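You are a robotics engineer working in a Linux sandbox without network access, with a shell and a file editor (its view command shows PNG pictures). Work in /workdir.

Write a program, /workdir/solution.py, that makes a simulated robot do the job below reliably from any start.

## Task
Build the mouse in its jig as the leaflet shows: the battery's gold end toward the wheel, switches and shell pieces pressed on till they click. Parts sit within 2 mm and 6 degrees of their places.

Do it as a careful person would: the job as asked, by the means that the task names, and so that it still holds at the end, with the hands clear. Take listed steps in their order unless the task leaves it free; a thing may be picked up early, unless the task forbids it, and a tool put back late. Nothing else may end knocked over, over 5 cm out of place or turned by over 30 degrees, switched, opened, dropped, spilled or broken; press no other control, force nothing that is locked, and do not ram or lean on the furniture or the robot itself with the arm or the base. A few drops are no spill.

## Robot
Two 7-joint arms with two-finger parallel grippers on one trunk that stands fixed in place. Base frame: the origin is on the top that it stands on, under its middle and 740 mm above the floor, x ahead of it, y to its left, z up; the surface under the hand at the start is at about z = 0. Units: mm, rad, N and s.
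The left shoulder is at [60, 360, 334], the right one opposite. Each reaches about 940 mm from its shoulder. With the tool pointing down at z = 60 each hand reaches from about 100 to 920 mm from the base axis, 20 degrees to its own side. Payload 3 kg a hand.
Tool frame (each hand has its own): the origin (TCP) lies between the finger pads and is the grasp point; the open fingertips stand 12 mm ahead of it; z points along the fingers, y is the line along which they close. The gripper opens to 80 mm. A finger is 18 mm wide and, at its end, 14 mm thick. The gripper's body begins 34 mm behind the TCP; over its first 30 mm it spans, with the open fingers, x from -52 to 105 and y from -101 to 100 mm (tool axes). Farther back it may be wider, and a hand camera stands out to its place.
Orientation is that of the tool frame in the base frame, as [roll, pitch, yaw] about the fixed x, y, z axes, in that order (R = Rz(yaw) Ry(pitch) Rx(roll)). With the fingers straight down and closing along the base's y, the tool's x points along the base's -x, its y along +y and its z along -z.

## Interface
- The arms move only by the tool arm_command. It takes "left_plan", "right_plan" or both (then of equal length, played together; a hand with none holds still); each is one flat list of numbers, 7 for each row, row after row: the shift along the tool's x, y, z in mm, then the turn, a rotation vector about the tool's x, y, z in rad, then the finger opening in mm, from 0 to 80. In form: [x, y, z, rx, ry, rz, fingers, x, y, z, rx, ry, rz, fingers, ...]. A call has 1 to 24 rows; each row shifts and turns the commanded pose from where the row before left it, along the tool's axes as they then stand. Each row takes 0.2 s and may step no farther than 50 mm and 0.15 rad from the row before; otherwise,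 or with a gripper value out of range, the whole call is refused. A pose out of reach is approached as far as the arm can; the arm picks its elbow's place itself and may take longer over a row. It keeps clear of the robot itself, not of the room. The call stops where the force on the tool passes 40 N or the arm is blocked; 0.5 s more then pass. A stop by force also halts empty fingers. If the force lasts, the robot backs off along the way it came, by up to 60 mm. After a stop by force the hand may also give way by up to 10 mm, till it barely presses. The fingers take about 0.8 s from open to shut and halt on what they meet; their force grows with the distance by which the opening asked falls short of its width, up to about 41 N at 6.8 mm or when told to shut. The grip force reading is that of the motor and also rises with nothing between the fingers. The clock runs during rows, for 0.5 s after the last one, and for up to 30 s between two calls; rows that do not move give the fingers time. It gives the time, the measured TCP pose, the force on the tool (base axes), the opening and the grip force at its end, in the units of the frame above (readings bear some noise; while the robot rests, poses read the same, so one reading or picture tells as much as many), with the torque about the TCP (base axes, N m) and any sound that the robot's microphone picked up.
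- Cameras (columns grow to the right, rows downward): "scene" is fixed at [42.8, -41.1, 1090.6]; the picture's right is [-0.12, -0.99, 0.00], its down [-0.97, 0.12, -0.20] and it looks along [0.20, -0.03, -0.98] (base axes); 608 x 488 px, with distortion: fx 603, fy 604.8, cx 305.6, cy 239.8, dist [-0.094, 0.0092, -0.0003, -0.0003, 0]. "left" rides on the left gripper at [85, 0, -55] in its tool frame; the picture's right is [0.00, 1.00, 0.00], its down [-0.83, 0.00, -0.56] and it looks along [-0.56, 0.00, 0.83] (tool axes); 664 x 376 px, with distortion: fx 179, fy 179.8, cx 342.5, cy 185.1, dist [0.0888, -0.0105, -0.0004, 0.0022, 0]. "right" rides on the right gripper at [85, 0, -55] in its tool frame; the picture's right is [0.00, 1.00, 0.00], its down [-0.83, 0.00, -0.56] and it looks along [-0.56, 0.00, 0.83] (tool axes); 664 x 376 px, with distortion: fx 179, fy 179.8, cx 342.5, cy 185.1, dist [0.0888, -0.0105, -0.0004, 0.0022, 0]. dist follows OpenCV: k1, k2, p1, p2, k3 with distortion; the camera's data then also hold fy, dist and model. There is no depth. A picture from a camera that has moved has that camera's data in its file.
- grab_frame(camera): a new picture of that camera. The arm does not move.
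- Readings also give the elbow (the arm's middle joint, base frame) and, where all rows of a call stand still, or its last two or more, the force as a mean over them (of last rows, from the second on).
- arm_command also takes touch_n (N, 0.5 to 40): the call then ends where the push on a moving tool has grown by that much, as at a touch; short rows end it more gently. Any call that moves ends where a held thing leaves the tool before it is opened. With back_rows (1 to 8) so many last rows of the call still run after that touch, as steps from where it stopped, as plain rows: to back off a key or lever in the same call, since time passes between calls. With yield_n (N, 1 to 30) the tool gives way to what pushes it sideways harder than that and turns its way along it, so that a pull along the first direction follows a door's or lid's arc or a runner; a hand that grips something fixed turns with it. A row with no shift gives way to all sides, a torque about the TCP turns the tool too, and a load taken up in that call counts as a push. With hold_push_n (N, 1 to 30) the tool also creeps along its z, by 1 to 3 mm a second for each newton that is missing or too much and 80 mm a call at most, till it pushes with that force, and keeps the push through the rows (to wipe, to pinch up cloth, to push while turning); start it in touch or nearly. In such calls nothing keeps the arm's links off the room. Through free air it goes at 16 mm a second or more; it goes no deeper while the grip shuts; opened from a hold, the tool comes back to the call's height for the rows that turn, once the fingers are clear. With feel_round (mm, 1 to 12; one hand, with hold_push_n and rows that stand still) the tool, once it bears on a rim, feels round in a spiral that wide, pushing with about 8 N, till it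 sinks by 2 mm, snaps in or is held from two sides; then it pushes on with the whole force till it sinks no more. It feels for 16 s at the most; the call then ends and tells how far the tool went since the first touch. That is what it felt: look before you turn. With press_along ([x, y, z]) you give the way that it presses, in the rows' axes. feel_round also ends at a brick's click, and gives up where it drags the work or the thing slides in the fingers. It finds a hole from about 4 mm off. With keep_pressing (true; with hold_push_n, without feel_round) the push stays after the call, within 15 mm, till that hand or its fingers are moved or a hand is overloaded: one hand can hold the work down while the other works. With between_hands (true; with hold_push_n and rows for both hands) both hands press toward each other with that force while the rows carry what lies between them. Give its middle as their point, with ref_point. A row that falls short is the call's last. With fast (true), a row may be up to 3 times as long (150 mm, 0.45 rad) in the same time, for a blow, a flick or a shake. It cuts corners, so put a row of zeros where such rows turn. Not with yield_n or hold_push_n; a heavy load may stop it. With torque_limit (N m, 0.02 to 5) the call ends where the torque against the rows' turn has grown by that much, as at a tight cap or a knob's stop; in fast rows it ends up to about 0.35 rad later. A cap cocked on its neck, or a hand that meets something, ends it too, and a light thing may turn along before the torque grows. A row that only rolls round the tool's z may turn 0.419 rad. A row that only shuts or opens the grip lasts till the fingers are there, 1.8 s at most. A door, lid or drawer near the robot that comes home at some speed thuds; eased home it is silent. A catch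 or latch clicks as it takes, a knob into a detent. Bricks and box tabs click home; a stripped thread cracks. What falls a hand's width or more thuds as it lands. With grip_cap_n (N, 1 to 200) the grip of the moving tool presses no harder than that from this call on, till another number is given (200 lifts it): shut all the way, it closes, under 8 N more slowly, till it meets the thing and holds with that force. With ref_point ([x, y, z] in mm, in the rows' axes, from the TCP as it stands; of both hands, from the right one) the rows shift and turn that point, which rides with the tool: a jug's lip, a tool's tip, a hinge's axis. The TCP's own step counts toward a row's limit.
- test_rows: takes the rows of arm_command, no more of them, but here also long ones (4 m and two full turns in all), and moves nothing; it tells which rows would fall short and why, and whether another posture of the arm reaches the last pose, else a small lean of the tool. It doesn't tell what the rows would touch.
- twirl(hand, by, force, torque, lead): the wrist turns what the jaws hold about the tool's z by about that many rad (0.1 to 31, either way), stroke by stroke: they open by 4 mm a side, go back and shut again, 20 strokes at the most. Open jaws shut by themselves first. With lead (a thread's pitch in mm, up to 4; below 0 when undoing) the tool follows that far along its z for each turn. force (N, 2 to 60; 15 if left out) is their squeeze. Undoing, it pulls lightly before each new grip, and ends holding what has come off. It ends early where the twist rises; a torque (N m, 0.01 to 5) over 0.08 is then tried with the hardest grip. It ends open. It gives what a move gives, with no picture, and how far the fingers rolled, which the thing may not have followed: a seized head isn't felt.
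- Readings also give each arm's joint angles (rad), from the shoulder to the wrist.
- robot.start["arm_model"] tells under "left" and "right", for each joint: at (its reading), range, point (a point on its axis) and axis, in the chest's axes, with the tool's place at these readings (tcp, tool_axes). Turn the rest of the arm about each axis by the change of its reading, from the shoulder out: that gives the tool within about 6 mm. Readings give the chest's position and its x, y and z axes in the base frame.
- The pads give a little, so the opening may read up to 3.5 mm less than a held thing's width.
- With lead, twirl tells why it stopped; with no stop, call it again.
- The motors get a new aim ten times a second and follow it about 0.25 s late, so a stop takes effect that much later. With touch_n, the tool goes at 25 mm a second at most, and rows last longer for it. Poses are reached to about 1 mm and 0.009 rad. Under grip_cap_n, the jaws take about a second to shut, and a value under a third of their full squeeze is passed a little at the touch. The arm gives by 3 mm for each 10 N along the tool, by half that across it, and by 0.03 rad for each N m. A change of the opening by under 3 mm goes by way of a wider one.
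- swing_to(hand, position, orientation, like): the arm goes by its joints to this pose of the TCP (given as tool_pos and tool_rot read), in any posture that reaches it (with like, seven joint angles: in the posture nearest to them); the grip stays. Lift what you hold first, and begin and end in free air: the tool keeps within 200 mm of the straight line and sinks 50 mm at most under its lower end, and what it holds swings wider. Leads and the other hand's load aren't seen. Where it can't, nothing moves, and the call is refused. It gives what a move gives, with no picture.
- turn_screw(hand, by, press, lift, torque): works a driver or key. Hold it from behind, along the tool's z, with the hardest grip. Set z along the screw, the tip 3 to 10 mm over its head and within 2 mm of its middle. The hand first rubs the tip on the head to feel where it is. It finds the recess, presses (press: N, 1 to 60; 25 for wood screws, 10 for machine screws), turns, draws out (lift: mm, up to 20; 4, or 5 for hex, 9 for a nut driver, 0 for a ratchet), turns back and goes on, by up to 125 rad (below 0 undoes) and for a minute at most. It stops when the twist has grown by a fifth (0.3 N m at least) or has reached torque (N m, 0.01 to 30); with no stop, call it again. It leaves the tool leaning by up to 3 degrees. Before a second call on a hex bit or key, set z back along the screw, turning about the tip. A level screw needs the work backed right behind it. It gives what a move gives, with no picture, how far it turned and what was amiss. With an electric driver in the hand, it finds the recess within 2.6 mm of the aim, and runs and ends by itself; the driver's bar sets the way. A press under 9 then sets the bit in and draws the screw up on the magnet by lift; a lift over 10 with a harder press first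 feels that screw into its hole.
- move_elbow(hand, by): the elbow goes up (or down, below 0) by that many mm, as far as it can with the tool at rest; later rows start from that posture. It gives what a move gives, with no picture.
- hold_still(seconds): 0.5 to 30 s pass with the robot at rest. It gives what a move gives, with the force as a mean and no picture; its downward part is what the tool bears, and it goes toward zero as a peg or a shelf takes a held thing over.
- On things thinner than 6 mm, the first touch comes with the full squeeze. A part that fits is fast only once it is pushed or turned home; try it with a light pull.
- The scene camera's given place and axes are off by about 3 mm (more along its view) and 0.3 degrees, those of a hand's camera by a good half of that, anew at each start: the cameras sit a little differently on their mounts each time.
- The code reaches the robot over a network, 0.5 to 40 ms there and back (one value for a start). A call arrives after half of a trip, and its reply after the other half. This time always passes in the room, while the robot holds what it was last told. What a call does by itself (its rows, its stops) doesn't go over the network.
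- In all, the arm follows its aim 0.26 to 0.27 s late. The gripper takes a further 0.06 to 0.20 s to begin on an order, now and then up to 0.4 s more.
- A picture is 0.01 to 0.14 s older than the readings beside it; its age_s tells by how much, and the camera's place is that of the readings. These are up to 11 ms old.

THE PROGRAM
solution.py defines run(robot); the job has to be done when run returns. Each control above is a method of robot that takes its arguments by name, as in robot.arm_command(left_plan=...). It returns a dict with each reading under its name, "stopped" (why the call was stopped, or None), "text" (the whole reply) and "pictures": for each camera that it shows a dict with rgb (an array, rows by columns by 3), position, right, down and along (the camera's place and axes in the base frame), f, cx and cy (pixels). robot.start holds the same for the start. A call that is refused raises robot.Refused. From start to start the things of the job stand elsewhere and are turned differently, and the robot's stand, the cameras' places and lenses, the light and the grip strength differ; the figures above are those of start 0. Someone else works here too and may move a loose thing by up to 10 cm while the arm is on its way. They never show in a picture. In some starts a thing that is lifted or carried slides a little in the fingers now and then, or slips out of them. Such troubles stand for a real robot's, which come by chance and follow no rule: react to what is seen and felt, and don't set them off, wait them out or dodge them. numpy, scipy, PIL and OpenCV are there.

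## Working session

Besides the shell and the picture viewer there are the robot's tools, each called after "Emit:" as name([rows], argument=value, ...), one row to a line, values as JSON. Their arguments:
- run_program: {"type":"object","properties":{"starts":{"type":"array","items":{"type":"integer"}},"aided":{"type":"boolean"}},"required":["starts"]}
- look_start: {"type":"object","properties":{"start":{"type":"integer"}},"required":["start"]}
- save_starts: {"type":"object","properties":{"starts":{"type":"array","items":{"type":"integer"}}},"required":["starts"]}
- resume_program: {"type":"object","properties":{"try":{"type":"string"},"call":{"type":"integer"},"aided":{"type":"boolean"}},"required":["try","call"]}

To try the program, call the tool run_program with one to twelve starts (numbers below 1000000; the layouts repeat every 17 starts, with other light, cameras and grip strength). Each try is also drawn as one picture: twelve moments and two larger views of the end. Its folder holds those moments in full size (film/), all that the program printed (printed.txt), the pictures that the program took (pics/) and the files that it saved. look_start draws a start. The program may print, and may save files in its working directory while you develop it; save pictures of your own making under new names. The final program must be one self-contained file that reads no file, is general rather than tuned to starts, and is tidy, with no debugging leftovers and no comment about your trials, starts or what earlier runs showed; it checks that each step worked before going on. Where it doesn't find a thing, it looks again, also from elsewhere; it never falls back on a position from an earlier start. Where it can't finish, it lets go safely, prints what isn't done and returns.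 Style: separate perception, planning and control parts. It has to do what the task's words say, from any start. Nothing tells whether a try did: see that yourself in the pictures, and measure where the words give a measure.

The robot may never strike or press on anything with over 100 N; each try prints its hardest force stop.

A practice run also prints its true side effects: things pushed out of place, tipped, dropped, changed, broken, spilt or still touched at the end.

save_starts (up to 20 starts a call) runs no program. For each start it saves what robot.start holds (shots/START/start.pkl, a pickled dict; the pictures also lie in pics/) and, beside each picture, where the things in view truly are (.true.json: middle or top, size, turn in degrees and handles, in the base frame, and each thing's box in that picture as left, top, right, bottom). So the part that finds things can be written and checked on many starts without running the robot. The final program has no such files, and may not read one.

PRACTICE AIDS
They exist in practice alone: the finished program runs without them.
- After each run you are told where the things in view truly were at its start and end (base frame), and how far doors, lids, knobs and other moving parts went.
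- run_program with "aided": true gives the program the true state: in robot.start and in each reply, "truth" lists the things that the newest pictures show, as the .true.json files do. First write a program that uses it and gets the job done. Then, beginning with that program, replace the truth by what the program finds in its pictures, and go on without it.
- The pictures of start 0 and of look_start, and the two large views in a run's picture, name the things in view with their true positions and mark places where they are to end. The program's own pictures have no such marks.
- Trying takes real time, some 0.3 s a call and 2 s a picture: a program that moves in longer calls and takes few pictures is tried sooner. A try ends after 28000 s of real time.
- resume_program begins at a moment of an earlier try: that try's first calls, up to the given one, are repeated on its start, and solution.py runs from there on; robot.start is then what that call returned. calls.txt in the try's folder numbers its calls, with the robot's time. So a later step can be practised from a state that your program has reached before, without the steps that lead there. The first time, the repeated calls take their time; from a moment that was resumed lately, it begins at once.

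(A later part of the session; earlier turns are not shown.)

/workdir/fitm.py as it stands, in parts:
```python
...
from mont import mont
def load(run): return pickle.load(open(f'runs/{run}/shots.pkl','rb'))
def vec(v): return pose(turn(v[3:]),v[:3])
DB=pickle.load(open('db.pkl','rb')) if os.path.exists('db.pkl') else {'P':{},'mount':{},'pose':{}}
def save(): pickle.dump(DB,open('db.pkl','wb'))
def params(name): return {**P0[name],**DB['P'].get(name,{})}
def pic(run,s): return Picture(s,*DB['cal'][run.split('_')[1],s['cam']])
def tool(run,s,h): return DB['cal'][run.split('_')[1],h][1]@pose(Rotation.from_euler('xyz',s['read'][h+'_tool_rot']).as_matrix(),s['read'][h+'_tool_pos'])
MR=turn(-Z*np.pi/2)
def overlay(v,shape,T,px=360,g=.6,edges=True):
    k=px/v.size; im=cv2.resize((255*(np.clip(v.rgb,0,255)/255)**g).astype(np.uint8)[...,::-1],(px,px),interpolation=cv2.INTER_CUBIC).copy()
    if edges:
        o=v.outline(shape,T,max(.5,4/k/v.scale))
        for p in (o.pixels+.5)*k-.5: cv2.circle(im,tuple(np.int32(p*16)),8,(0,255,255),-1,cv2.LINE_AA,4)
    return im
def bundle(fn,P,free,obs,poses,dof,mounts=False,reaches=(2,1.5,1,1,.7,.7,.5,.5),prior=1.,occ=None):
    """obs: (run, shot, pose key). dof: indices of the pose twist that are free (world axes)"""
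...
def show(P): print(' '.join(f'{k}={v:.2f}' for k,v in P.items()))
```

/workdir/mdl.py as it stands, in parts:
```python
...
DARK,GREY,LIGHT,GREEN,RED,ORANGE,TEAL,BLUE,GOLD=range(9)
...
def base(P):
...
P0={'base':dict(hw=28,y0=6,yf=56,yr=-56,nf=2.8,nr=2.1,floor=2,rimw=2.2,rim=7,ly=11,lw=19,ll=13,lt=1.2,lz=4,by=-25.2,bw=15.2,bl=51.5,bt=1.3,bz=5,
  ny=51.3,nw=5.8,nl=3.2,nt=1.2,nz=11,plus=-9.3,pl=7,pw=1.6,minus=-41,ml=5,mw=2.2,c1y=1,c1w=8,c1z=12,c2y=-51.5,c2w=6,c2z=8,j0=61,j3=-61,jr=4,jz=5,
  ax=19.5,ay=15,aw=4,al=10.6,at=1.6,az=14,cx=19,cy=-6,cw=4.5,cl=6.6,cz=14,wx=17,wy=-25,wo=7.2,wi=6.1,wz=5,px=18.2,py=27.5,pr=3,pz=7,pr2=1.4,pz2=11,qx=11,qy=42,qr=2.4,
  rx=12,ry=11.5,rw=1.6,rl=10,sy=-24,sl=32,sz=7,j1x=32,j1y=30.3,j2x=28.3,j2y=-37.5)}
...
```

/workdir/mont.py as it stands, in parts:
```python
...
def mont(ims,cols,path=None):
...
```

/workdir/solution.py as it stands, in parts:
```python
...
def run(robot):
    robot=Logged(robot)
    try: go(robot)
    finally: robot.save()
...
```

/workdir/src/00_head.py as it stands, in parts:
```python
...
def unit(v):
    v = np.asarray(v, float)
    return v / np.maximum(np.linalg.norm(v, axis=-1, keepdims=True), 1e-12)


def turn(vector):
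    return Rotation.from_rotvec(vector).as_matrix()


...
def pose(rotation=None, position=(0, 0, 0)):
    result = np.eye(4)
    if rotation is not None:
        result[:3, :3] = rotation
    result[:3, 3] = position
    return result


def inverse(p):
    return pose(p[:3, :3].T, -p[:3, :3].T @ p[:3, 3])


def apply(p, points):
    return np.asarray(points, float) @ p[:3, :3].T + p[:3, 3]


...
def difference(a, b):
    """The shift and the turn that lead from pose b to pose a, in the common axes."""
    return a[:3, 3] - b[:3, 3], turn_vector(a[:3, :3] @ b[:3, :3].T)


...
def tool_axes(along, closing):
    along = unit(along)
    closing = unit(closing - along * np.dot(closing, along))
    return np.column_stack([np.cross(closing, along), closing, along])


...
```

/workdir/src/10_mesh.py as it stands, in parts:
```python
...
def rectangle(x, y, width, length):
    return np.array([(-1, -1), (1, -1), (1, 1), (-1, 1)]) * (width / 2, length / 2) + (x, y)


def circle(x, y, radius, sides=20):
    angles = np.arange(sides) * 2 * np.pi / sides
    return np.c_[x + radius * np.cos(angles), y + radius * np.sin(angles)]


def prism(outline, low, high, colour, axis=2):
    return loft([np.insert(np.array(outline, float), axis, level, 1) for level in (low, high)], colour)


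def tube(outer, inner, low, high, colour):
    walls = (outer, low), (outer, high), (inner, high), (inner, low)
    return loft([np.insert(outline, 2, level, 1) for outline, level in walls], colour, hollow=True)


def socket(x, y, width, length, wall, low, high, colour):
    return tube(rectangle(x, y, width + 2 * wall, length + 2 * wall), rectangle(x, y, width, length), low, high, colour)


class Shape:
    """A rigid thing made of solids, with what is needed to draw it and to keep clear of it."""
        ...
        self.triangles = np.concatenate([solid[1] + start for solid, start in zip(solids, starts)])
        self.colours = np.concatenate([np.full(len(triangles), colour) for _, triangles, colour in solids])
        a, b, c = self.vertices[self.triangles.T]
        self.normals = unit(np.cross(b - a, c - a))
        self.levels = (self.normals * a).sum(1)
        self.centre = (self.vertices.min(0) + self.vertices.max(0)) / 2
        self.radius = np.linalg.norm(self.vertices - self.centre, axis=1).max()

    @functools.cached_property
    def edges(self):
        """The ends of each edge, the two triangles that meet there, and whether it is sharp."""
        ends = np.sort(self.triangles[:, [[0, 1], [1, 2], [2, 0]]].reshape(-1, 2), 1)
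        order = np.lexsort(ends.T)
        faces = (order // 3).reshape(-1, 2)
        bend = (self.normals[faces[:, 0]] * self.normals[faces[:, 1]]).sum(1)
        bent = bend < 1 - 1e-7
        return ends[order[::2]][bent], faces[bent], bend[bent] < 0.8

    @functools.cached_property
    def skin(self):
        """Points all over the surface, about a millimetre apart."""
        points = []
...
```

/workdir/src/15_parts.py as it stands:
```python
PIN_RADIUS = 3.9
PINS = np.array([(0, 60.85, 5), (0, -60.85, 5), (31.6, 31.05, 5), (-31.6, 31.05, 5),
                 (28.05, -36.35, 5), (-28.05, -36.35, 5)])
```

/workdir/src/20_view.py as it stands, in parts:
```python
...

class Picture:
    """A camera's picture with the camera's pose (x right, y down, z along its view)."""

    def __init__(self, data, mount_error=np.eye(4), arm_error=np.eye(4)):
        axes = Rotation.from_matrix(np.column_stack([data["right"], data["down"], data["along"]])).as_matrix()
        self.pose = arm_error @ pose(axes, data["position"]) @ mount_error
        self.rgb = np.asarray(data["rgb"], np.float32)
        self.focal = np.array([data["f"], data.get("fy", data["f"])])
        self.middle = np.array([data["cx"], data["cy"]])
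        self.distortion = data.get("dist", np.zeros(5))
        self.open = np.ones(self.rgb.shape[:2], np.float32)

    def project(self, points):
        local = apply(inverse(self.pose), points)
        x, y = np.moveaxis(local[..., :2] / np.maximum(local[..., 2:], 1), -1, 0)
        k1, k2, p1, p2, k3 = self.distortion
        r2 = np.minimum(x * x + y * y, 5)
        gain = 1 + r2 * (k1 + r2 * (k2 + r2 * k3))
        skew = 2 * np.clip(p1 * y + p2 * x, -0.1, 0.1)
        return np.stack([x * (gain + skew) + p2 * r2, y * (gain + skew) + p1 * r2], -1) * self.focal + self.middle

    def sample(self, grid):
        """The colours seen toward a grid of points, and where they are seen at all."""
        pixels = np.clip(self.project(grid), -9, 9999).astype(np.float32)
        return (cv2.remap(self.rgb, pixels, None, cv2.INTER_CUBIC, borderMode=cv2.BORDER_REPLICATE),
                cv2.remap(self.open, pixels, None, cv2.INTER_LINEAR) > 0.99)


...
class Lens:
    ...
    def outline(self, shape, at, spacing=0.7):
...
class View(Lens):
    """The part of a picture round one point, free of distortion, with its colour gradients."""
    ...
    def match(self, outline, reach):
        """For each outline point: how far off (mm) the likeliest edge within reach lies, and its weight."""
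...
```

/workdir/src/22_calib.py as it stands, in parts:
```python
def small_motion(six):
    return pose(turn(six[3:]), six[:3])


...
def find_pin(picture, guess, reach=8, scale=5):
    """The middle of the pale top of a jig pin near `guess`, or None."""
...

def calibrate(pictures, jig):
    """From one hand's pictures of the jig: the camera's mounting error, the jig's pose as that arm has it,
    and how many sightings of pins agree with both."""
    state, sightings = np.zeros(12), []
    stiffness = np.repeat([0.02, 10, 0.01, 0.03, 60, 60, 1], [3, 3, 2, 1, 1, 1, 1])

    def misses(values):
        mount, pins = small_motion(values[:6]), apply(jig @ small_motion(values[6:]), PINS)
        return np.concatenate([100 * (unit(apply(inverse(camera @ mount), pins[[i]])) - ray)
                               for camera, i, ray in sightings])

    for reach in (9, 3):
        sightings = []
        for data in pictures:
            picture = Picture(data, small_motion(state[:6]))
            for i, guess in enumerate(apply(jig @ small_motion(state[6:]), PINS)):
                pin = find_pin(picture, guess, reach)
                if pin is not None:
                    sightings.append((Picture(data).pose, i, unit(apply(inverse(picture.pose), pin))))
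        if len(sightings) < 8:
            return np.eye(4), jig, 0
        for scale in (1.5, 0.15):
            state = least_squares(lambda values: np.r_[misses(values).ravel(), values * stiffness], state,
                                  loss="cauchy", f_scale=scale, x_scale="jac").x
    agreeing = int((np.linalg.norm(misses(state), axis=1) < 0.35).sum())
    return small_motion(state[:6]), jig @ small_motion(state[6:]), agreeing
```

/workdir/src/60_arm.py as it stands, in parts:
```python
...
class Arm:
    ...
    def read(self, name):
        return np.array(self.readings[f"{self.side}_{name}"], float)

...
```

```bash
cd /workdir; python3 - <<'E'
p='src/20_view.py'; s=open(p).read()
a=s.index('class Picture'); b=s.index('        self.rgb = np.asarray')
s=s[:a]+'''def stated_pose(data):
    axes = np.column_stack([data["right"], data["down"], data["along"]])
    return pose(Rotation.from_matrix(axes).as_matrix(), data["position"])


class Picture:
    """A camera's picture with the camera's pose (x right, y down, z along its view)."""

    def __init__(self, data, at):
        self.pose = at
'''+s[b:]
open(p,'w').write(s)
p='src/22_calib.py'; s=open(p).read()
s=s[:s.index('def calibrate')]+'''class HandCamera:
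    """Where a hand's camera truly sits, and how its stated place errs."""

    DESIGN = pose(tool_axes((-0.5608, 0, 0.828), -X), (85, 0, -55))

    def __init__(self):
        self.error = np.eye(4)
        self.bias = np.zeros(6)

    @property
    def mount(self):
        return self.DESIGN @ self.error

    def unbiased(self, data):
        stated = stated_pose(data)
        return pose(turn(-self.bias[3:]) @ stated[:3, :3], stated[:3, 3] - self.bias[:3])

    def picture(self, data):
        return Picture(data, self.unbiased(data) @ self.error)

    def calibrate(self, shots, jig):
        """Learns the errors from pictures of the jig's pins; gives the jig's pose and how many sightings agree."""
        self.bias = np.mean([np.r_[difference(stated_pose(data), data["tool"] @ self.DESIGN)] for data in shots], 0)
        state, sightings = np.zeros(12), []
        stiffness = np.repeat([0.02, 10, 0.01, 3, 1000, 1], [3, 3, 2, 1, 2, 1])

        def misses(values):
            error, pins = small_motion(values[:6]), apply(jig @ small_motion(values[6:]), PINS)
            return np.array([100 * (unit(apply(inverse(camera @ error), pins[i])) - ray)
                             for camera, i, ray in sightings])

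        for reach in (9, 3):
            self.error, sightings = small_motion(state[:6]), []
            for data in shots:
                picture = self.picture(data)
                for i, guess in enumerate(apply(jig @ small_motion(state[6:]), PINS)):
                    pin = find_pin(picture, guess, reach) if np.linalg.norm(guess - picture.pose[:3, 3]) < 230 else None
                    if pin is not None:
                        sightings.append((self.unbiased(data), i, unit(apply(inverse(picture.pose), pin))))
            if len(sightings) < 8:
                return jig, 0
            for scale in (1.5, 0.15):
                state = least_squares(lambda values: np.r_[misses(values).ravel(), values * stiffness], state,
                                      loss="cauchy", f_scale=scale, x_scale="jac").x
        self.error = small_motion(state[:6])
        return jig @ small_motion(state[6:]), int((np.linalg.norm(misses(state), axis=1) < 0.35).sum())
'''
open(p,'w').write(s)
p='src/15_parts.py'; open(p,'w').write('''PIN_RADIUS = 3.9
PINS = np.array([(0, 60.95, 5.75), (0, -60.75, 5.75), (31.6, 31.15, 5.75), (-31.6, 31.15, 5.75),
                 (28.05, -36.25, 5.75), (-28.05, -36.25, 5.75)])
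''')
p='fitm.py'; s=open(p).read()
a=s.index('def pic(');b=s.index('MR=')
s=s[:a]+'''def camera(run,h):
    c=HandCamera(); c.error,c.bias=DB['cal'][run.split('_')[1],h]; return c
def pic(run,s): return camera(run,s['cam']).picture(s)
def tool(run,s,h): return pose(Rotation.from_euler('xyz',s['read'][h+'_tool_rot']).as_matrix(),s['read'][h+'_tool_pos'])
'''+s[b:]
s=s.replace("def load(run): return pickle.load(open(f'runs/{run}/shots.pkl','rb'))","""@functools.cache
def load(run):
    S=pickle.load(open(f'runs/{run}/shots.pkl','rb'))
    for s in S:
        if s['cam']!='scene': s['tool']=tool(run,s,s['cam']); s['width']=s['read'][s['cam']+'_grip_width']
    return S""")
open(p,'w').write(s)
E
cat >> mdl.py <<'E'
def lens(P): return Shape([prism(rectangle(0,0,P['w'],P['l']),0,P['h'],LIGHT),prism(rectangle(0,0,P['w2'],P['l2']),P['h'],P['h2'],LIGHT)])
P0['lens']=dict(w=18,l=12,h=3,w2=12,l2=5,h2=15)
def switch(P): return Shape([prism(rectangle(0,0,P['w'],P['l']),0,P['h'],RED),prism(rectangle(0,0,P['w2'],P['l2']),P['h'],P['h2'],LIGHT)])
P0['switch']=dict(w=6,l=13,h=8.4,w2=3,l2=2,h2=9.4)
def weight(P): return Shape([prism(circle(0,0,P['r']),0,P['h'],LIGHT)])
P0['weight']=dict(r=5.5,h=14)
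def battery(P): return Shape([prism(circle(0,0,P['r']),P['a'],P['b'],BLUE,1),prism(circle(0,0,P['r']),P['b'],P['c'],GOLD,1),prism(circle(0,0,P['r2'],12),P['c'],25,LIGHT,1)])
P0['battery']=dict(r=7,a=-25,b=10,c=24,r2=2.5)
def wheel(P): return Shape([prism(circle(0,0,P['r'],28),-P['w'],P['w'],DARK,0),prism(circle(0,0,P['r2']),-P['w2'],P['w2'],LIGHT,0),prism(circle(0,0,P['r3'],12),-7,7,LIGHT,0)])
P0['wheel']=dict(r=12,w=3.5,r2=8.5,w2=3.8,r3=1.5)
def key(P):
    return Shape([prism(rectangle(0,0,P['w'],P['t']),0,P['h'],ORANGE),prism([(P['y1'],P['z1']),(P['y1'],P['z1']+P['ct']),(P['y0'],P['z0']+P['ct']),(P['y0'],P['z0'])],-P['cw'],P['cw'],ORANGE,0)])
P0['key']=dict(w=6,t=2,h=25,y1=3,y0=-13,z1=24.5,z0=26,ct=2,cw=4.5)
def pcb(P):
    t=P['t']
    S=[prism([(P['x1'],P['y1']),(P['x2'],P['y2']),(P['x3'],P['y3']),(-P['x3'],P['y3']),(-P['x2'],P['y2']),(-P['x1'],P['y1'])],0,t,GREEN),
       tube(rectangle(0,(P['y0']+P['y1'])/2,2*P['x0'],P['y1']-P['y0']),rectangle(0,P['wy'],P['ww'],P['wl']),0,t,GREEN),
       socket(0,P['ky'],P['kw'],P['kl'],P['kt'],t,P['kz'],DARK)]
    for s in(-1,1):
        S+=[socket(s*P['sx'],P['sy'],P['sw'],P['sl'],P['st'],t,P['sz'],DARK),prism(rectangle(s*P['cx'],P['cy'],P['cw'],P['cl']),t,P['cz'],DARK),
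            prism(circle(s*P['hx'],27.7,P['hr'],12),t,t+.05,DARK),
            prism(rectangle(s*P['tx'],P['ty'],P['tw'],P['tl']),t,P['tz'],LIGHT)]
        for e in(-1,1):
            S.append(prism([(P['ty']+e*P['g0'],P['tz']),(P['ty']+e*P['tl']/2,P['tz']),(P['ty']+e*P['tl']/2,P['tz2']),(P['ty']+e*P['g1'],P['tz2'])],s*P['tx']-P['tw']/2,s*P['tx']+P['tw']/2,LIGHT,0))
    return Shape(S)
P0['pcb']=dict(t=1.6,x1=22,y1=23,x2=21.5,y2=34,x3=16.5,y3=45,y0=5,x0=14,wy=11.3,ww=14,wl=7,ky=20,kw=7,kl=3,kt=1.2,kz=8,sx=12,sy=36.5,sw=6.8,sl=13.8,st=1,sz=3.5,cx=10.5,cy=11.5,cw=3.6,cl=7,cz=2.6,hx=18,hr=2,tx=5.7,ty=34.5,tw=3,tl=10,tz=15,tz2=19,g0=1.7,g1=2.5)
E
cat > t1.py <<'E'
from fitm import *
DB['cal']={}
J={'start0':pose(MR,(250,-85,12)),'start10':pose(MR,(250,-35,12)),'start13':pose(MR,(250,-35,12))}
runs={'start0':['004_start0'],'start10':['005_start10','008_start10'],'start13':['005_start13','008_start13']}
for st in J:
    for cam in('left','right'):
        S=[s for r in runs[st] for s in load(r) if 'base' in s['tag'] and s['cam']==cam]
        if S:
            c=HandCamera(); j,n=c.calibrate(S,J[st]); DB['cal'][st,cam]=(c.error,c.bias); print(st,cam,n,len(S)*6,c.error[:3,3],j[:3,3],c.bias[3:]*1e3)
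P=params('base')
for k in P:
    if k.endswith('z') or k in('floor','rim','pz2'): P[k]+=.73
obs=[(r,s,'b') for st in('start10','start13') for r in runs[st] for s in load(r) if 'base' in s['tag']][::2]
poses={'b':J['start10']}
P=bundle(lambda P,k:base(P),P,list(P),obs,poses,[1,5],False,(.8,.6,.6,.5,.5))
show(P); print(poses['b'][:3,3])
DB['P']['base']=P; save()
E
python3 t1.py
cat > t5.py <<'E'
from fitm import *
def near(s,name):
    ts=[t for t in s['truth'] if t['name']==name]
    return min(ts,key=lambda t:np.linalg.norm(np.array(t['centre'])[:2]-(s['tool'][:2,3]+s['position'][:2])/2)) if ts else None
def group(name,tags):
    G={}
    for r in('004_start0','005_start10','005_start13'):
        for s in load(r):
            if s['tag'] in (name,)+tags and near(s,name):
                t=near(s,name)
                if np.linalg.norm(t['centre']-s['position'])<160: G.setdefault((r,*t['centre']),(t,[]))[1].append((r,s))
    return G
def support(obs,sh,T):
    sc=[]
    for r,s in obs:
        v=View(pic(r,s),apply(T,sh.centre),sh.radius+4); o=v.outline(sh,T); d,w=v.match(o,.7); sc.append((w/(1+(d/.3)**2)).sum()/o.lengths.sum())
    return np.mean(sc)
def fit(name,tname,tags=(),rots=None,dof=range(6),fixed=(),fn=None,n=4,px=300,P=None):
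    fn=fn or getattr(mdl,name); P=P or params(name); sh=fn(P); poses={}; obs=[]
    for k,(t,O) in group(tname,tags).items():
        best=[]
        for R in (rots(t) if rots else [np.eye(3)]):
            R=turn(Z*np.radians(t['yaw']))@R; T=pose(R,t['centre']-R@sh.centre)
            if name!='wheel': T[2,3]+=12-apply(T,sh.vertices)[:,2].min()
            ps={k:T}; sys.stdout=None; bundle(lambda P,k:sh,P,[],[(r,s,k) for r,s in O[:5]],ps,dof,False,(3,3,2,1.5,1)); sys.stdout=sys.__stdout__
            best.append((support(O[:5],sh,ps[k]),ps[k]))
        poses[k]=max(best,key=lambda b:b[0])[1]; obs+=[(r,s,k) for r,s in O]
        print(k,len(O),np.round([b[0] for b in best],2))
    P=bundle(lambda P,k:fn(P),P,[f for f in P if f not in fixed],obs,poses,dof,False,(1.5,1.5,1,1,.8,.6,.6,.5)); print(name); show(P)
    DB['P'][name]=P; sh=fn(P)
    for k,T in poses.items(): DB['pose'][name,k]=T; print('  ',(apply(T,sh.centre)-k[1:]).round(1),'tilt',np.degrees(np.arccos(T[2,2].clip(-1,1))).round(1),'low',apply(T,sh.vertices)[:,2].min().round(2))
    return [overlay(View(pic(r,s),apply(poses[k],sh.centre),sh.radius+2),sh,poses[k],px) for r,s,k in [obs[i] for i in np.linspace(0,len(obs)-1,n).astype(int)]]
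E
cat > t6.py <<'E'
from t5 import *
flat=[0,1,5]; q=np.pi/2
o=fit('lens','sensor lens',dof=flat,n=2)+fit('switch','red microswitch',dof=flat,n=1)+fit('weight','steel weight',('weight',),dof=[0,1],n=2)+fit('battery','mouse battery',('battery',),dof=[0,1,2,5],n=1)+fit('wheel','scroll wheel',dof=[0,1,2,5],n=2)
o+=fit('key','orange speed key',('key',),lambda t:[turn(Z*q*i)@turn(Y*s*1.5) for i in range(4) for s in(-1,1)],fixed=('h',),n=4)
o+=fit('pcb','mouse circuit board',('pcb',),dof=flat,n=6)
mont(o,6,'v/a.png'); save()
E
python3 t6.py
```

```text
start0 right 79 96 [-1.097  0.699 -1.046] [249.883 -85.029  12.   ] [-0.603  1.356  0.115]
start10 left 130 156 [0.555 0.121 1.71 ] [249.887 -34.864  12.101] [ 0.321 -1.181  2.156]
start10 right 126 156 [-0.026  0.111 -0.673] [249.817 -34.913  12.006] [ 1.027 -1.535  1.866]
start13 left 129 156 [0.594 1.207 6.479] [249.889 -34.958  11.966] [ 0.175 -0.122 -1.127]
start13 right 130 156 [-0.19   2.764  0.038] [249.914 -34.958  12.159] [ 0.426 -0.167 -1.324]
rms 0.175 W 20091
hw=28.07 y0=-1.61 yf=55.99 yr=-56.32 nf=3.24 nr=1.87 floor=2.57 rimw=2.03 rim=8.06 ly=10.82 lw=19.72 ll=13.38 lt=0.81 lz=4.52 by=-24.57 bw=15.93 bl=51.87 bt=0.99 bz=8.05 ny=51.17 nw=5.64 nl=2.43 nt=1.04 nz=14.44 plus=-9.51 pl=6.81 pw=1.51 minus=-41.64 ml=4.75 mw=1.65 c1y=1.54 c1w=8.10 c1z=11.18 c2y=-50.90 c2w=6.13 c2z=10.14 j0=60.70 j3=-60.77 jr=3.74 jz=5.88 ax=19.49 ay=14.51 aw=4.83 al=10.81 at=1.34 az=14.08 cx=19.00 cy=-6.33 cw=4.88 cl=6.85 cz=14.10 wx=16.70 wy=-24.51 wo=7.16 wi=6.02 wz=5.95 px=17.99 py=27.55 pr=2.86 pz=9.18 pr2=1.40 pz2=12.91 qx=10.99 qy=41.93 qr=2.29 rx=12.00 ry=12.00 rw=1.38 rl=9.84 sy=-23.89 sl=32.14 sz=8.47 j1x=31.56 j1y=30.98 j2x=28.01 j2y=-36.26
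[250.    -34.926  12.   ]
('005_start10', 305.0, 186.0, 20.0) 4 [0.38]
('005_start13', 320.0, -256.0, 20.0) 6 [0.38]
rms 0.118 W 328
lens
w=17.94 l=11.89 h=3.82 w2=11.91 l2=4.68 h2=15.04
   [-0.   0.3 -0.5] tilt 0.0 low 12.0
   [ 0.1  0.  -0.5] tilt 0.0 low 12.0
('005_start10', 398.0, 87.0, 17.0) 6 [0.36]
rms 0.155 W 103
switch
w=5.87 l=12.50 h=8.83 w2=2.71 l2=1.96 h2=9.52
   [-0.2  0.3 -0.2] tilt 0.0 low 12.0
('004_start0', 361.0, -124.0, 19.0) 2 [0.39]
('005_start10', 255.0, -208.0, 19.0) 4 [0.27]
('005_start13', 395.0, -130.0, 19.0) 6 [0.29]
rms 0.147 W 122
weight
r=5.39 h=13.62
   [ 0.4 -0.2 -0.2] tilt 0.0 low 12.0
   [-0.1  0.  -0.2] tilt 0.0 low 12.0
   [ 0.3 -0.1 -0.2] tilt 0.0 low 12.0
('004_start0', 387.0, -58.0, 19.0) 6 [0.29]
('005_start10', 404.0, -127.0, 19.0) 6 [0.32]
('005_start13', 225.0, 78.0, 19.0) 4 [0.35]
rms 0.128 W 598
battery
r=7.04 a=-23.90 b=9.75 c=24.40 r2=2.27
   [0.1 0.4 0.3] tilt 0.0 low 12.24
   [0.1 0.4 0.1] tilt 0.0 low 12.09
   [-0.2 -0.9  0.4] tilt 0.0 low 12.37
('005_start10', 255.0, 50.0, 26.0) 12 [0.31]
('005_start13', 255.0, 50.0, 26.0) 12 [0.3]
rms 0.14 W 508
wheel
r=11.46 w=3.52 r2=8.67 w2=3.28 r3=1.40
   [ 0.3  0.  -0. ] tilt 0.0 low 14.53
   [ 0.2  0.1 -0.2] tilt 0.0 low 14.35
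('004_start0', 318.0, -325.0, 16.0) 10 [0.22 0.41 0.02 0.03 0.1  0.03 0.05 0.02]
('005_start10', 346.0, -62.0, 16.0) 6 [0.22 0.4  0.01 0.03 0.11 0.03 0.05 0.02]
rms 0.124 W 571
key
w=5.52 t=2.33 h=25.00 y1=3.02 y0=-12.97 z1=24.30 z0=25.78 ct=2.16 cw=4.54
   [0.4 0.2 0.3] tilt 85.8 low 12.51
   [-0.6 -0.7  0.1] tilt 85.5 low 12.08
('004_start0', 415.0, -176.0, 21.0) 10 [0.18]
('005_start10', 363.0, 220.0, 21.0) 4 [0.21]
rms 0.148 W 2017
pcb
t=1.86 x1=21.89 y1=23.17 x2=21.98 y2=34.82 x3=17.07 y3=46.14 y0=5.63 x0=12.96 wy=11.57 ww=13.13 wl=6.12 ky=20.61 kw=6.23 kl=2.54 kt=1.59 kz=7.02 sx=12.13 sy=37.10 sw=7.66 sl=13.66 st=1.16 sz=2.87 cx=10.53 cy=11.69 cw=4.96 cl=7.13 cz=2.02 hx=17.97 hr=1.78 tx=5.64 ty=34.16 tw=3.24 tl=9.94 tz=14.76 tz2=19.16 g0=1.65 g1=2.85
   [-0.2 -0.   0.6] tilt 0.0 low 12.0
   [-0.2  0.3  0.6] tilt 0.0 low 12.0
```

```bash
cd /workdir && ls && wc -l src/*.py *.py && cat src/00_head.py src/10_mesh.py src/15_parts.py
```

```text
__pycache__
cam.py
db.pkl
dev.py
fitm.py
lib.py
mdl.py
mont.py
pics
runs
shots
solution.py
src
start0
t1.py
t2.py
t3.py
t4.py
t5.py
t6.py
v
vw.py
   85 src/00_head.py
   74 src/10_mesh.py
    3 src/15_parts.py
  182 src/20_view.py
   73 src/22_calib.py
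  174 src/40_kin.py
  106 src/60_arm.py
   39 cam.py
   81 dev.py
   60 fitm.py
   39 lib.py
   62 mdl.py
    9 mont.py
   26 solution.py
   17 t1.py
   32 t2.py
   24 t3.py
   10 t4.py
   32 t5.py
    6 t6.py
    9 vw.py
 1143 total
"""Builds the wireless mouse in its jig with a two-armed robot."""

import functools
import itertools
from dataclasses import dataclass, field

import cv2
import numpy as np
from scipy import ndimage
from scipy.optimize import least_squares
from scipy.spatial import ConvexHull, cKDTree
from scipy.spatial.transform import Rotation


# =============================================================================
# GEOMETRY (millimetres and radians; a pose is a 4 x 4 matrix)
# =============================================================================

X, Y, Z = np.eye(3)
DOWN = np.diag([-1.0, 1.0, -1.0])


def unit(v):
    v = np.asarray(v, float)
    return v / np.maximum(np.linalg.norm(v, axis=-1, keepdims=True), 1e-12)


def turn(vector):
    return Rotation.from_rotvec(vector).as_matrix()


def turn_vector(matrix):
    return Rotation.from_matrix(matrix).as_rotvec()


def pose(rotation=None, position=(0, 0, 0)):
    result = np.eye(4)
    if rotation is not None:
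        result[:3, :3] = rotation
    result[:3, 3] = position
    return result


def inverse(p):
    return pose(p[:3, :3].T, -p[:3, :3].T @ p[:3, 3])


def apply(p, points):
    return np.asarray(points, float) @ p[:3, :3].T + p[:3, 3]


def shifted(p, shift):
    return pose(p[:3, :3], p[:3, 3] + shift)


def turned_about(p, vector, point):
    rotation = turn(vector)
    return pose(rotation, point - rotation @ point) @ p


def difference(a, b):
    """The shift and the turn that lead from pose b to pose a, in the common axes."""
    return a[:3, 3] - b[:3, 3], turn_vector(a[:3, :3] @ b[:3, :3].T)


def separation(a, b):
    return tuple(float(np.linalg.norm(d)) for d in difference(a, b))


def tool_axes(along, closing):
    along = unit(along)
    closing = unit(closing - along * np.dot(closing, along))
    return np.column_stack([np.cross(closing, along), closing, along])


def box_distance(points, low, high):
    """Signed distance to a box whose edges follow the axes."""
    d = np.maximum(np.asarray(low) - points, points - np.asarray(high))
    return np.linalg.norm(np.maximum(d, 0), axis=-1) + np.minimum(d.max(axis=-1), 0)


def segment_distance(points, a, b):
    a, b = np.asarray(a, float), np.asarray(b, float)
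    share = np.clip((points - a) @ (b - a) / np.dot(b - a, b - a), 0, 1)
    return np.linalg.norm(points - a - share[..., None] * (b - a), axis=-1)
def loft(rings, colour, hollow=False):
    """A solid through a series of closed outlines: (vertices, triangles, colour)."""
    rings = np.array(rings, float)
    count, size = rings.shape[:2]
    index = np.arange(count * size).reshape(count, size)
    lower, upper = (index, np.roll(index, -1, 0)) if hollow else (index[:-1], index[1:])
    quads = [np.stack([lower, np.roll(lower, -1, 1), np.roll(upper, -1, 1), upper], -1).reshape(-1, 4)]
    if not hollow:
        i = np.arange(size // 2 - 1)
        cap = np.stack([i, i + 1, size - 2 - i, size - 1 - i], -1)
        quads += [cap[:, ::-1], cap + index[-1, 0]]
    quads, vertices = np.concatenate(quads), rings.reshape(-1, 3)
    triangles = np.r_[quads[:, :3], quads[:, [0, 2, 3]]]
    if np.linalg.det(vertices[triangles]).sum() < 0:
        triangles = triangles[:, ::-1]
    return vertices, triangles, colour


def rectangle(x, y, width, length):
    return np.array([(-1, -1), (1, -1), (1, 1), (-1, 1)]) * (width / 2, length / 2) + (x, y)


def circle(x, y, radius, sides=20):
    angles = np.arange(sides) * 2 * np.pi / sides
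    return np.c_[x + radius * np.cos(angles), y + radius * np.sin(angles)]


def prism(outline, low, high, colour, axis=2):
    return loft([np.insert(np.array(outline, float), axis, level, 1) for level in (low, high)], colour)


def tube(outer, inner, low, high, colour):
    walls = (outer, low), (outer, high), (inner, high), (inner, low)
    return loft([np.insert(outline, 2, level, 1) for outline, level in walls], colour, hollow=True)


def socket(x, y, width, length, wall, low, high, colour):
    return tube(rectangle(x, y, width + 2 * wall, length + 2 * wall), rectangle(x, y, width, length), low, high, colour)


class Shape:
    """A rigid thing made of solids, with what is needed to draw it and to keep clear of it."""

    def __init__(self, solids):
        starts = np.cumsum([0] + [len(vertices) for vertices, _, _ in solids])
        self.vertices = np.concatenate([vertices for vertices, _, _ in solids])
        self.triangles = np.concatenate([solid[1] + start for solid, start in zip(solids, starts)])
        self.colours = np.concatenate([np.full(len(triangles), colour) for _, triangles, colour in solids])
        a, b, c = self.vertices[self.triangles.T]
        self.normals = unit(np.cross(b - a, c - a))
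        self.levels = (self.normals * a).sum(1)
        self.centre = (self.vertices.min(0) + self.vertices.max(0)) / 2
        self.radius = np.linalg.norm(self.vertices - self.centre, axis=1).max()

    def edges(self):
        """The ends of each edge, the two triangles that meet there, and whether it is sharp."""
        ends = np.sort(self.triangles[:, [[0, 1], [1, 2], [2, 0]]].reshape(-1, 2), 1)
        order = np.lexsort(ends.T)
        faces = (order // 3).reshape(-1, 2)
        bend = (self.normals[faces[:, 0]] * self.normals[faces[:, 1]]).sum(1)
        bent = bend < 1 - 1e-7
        return ends[order[::2]][bent], faces[bent], bend[bent] < 0.8

    def skin(self):
        """Points all over the surface, about a millimetre apart."""
        points = []
        for corners in self.vertices[self.triangles]:
            steps = int(np.linalg.norm(corners - np.roll(corners, 1, 0), axis=1).max()) + 1
            i, j = np.tril_indices(steps + 1)
            points.append(np.c_[steps - i, i - j, j] @ corners / steps)
        points = np.concatenate([self.vertices] + points)
        return points[np.unique(np.round(points), axis=0, return_index=True)[1]]
PIN_RADIUS = 3.9
PINS = np.array([(0, 60.95, 5.75), (0, -60.75, 5.75), (31.6, 31.15, 5.75), (-31.6, 31.15, 5.75),
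                 (28.05, -36.25, 5.75), (-28.05, -36.25, 5.75)])
```

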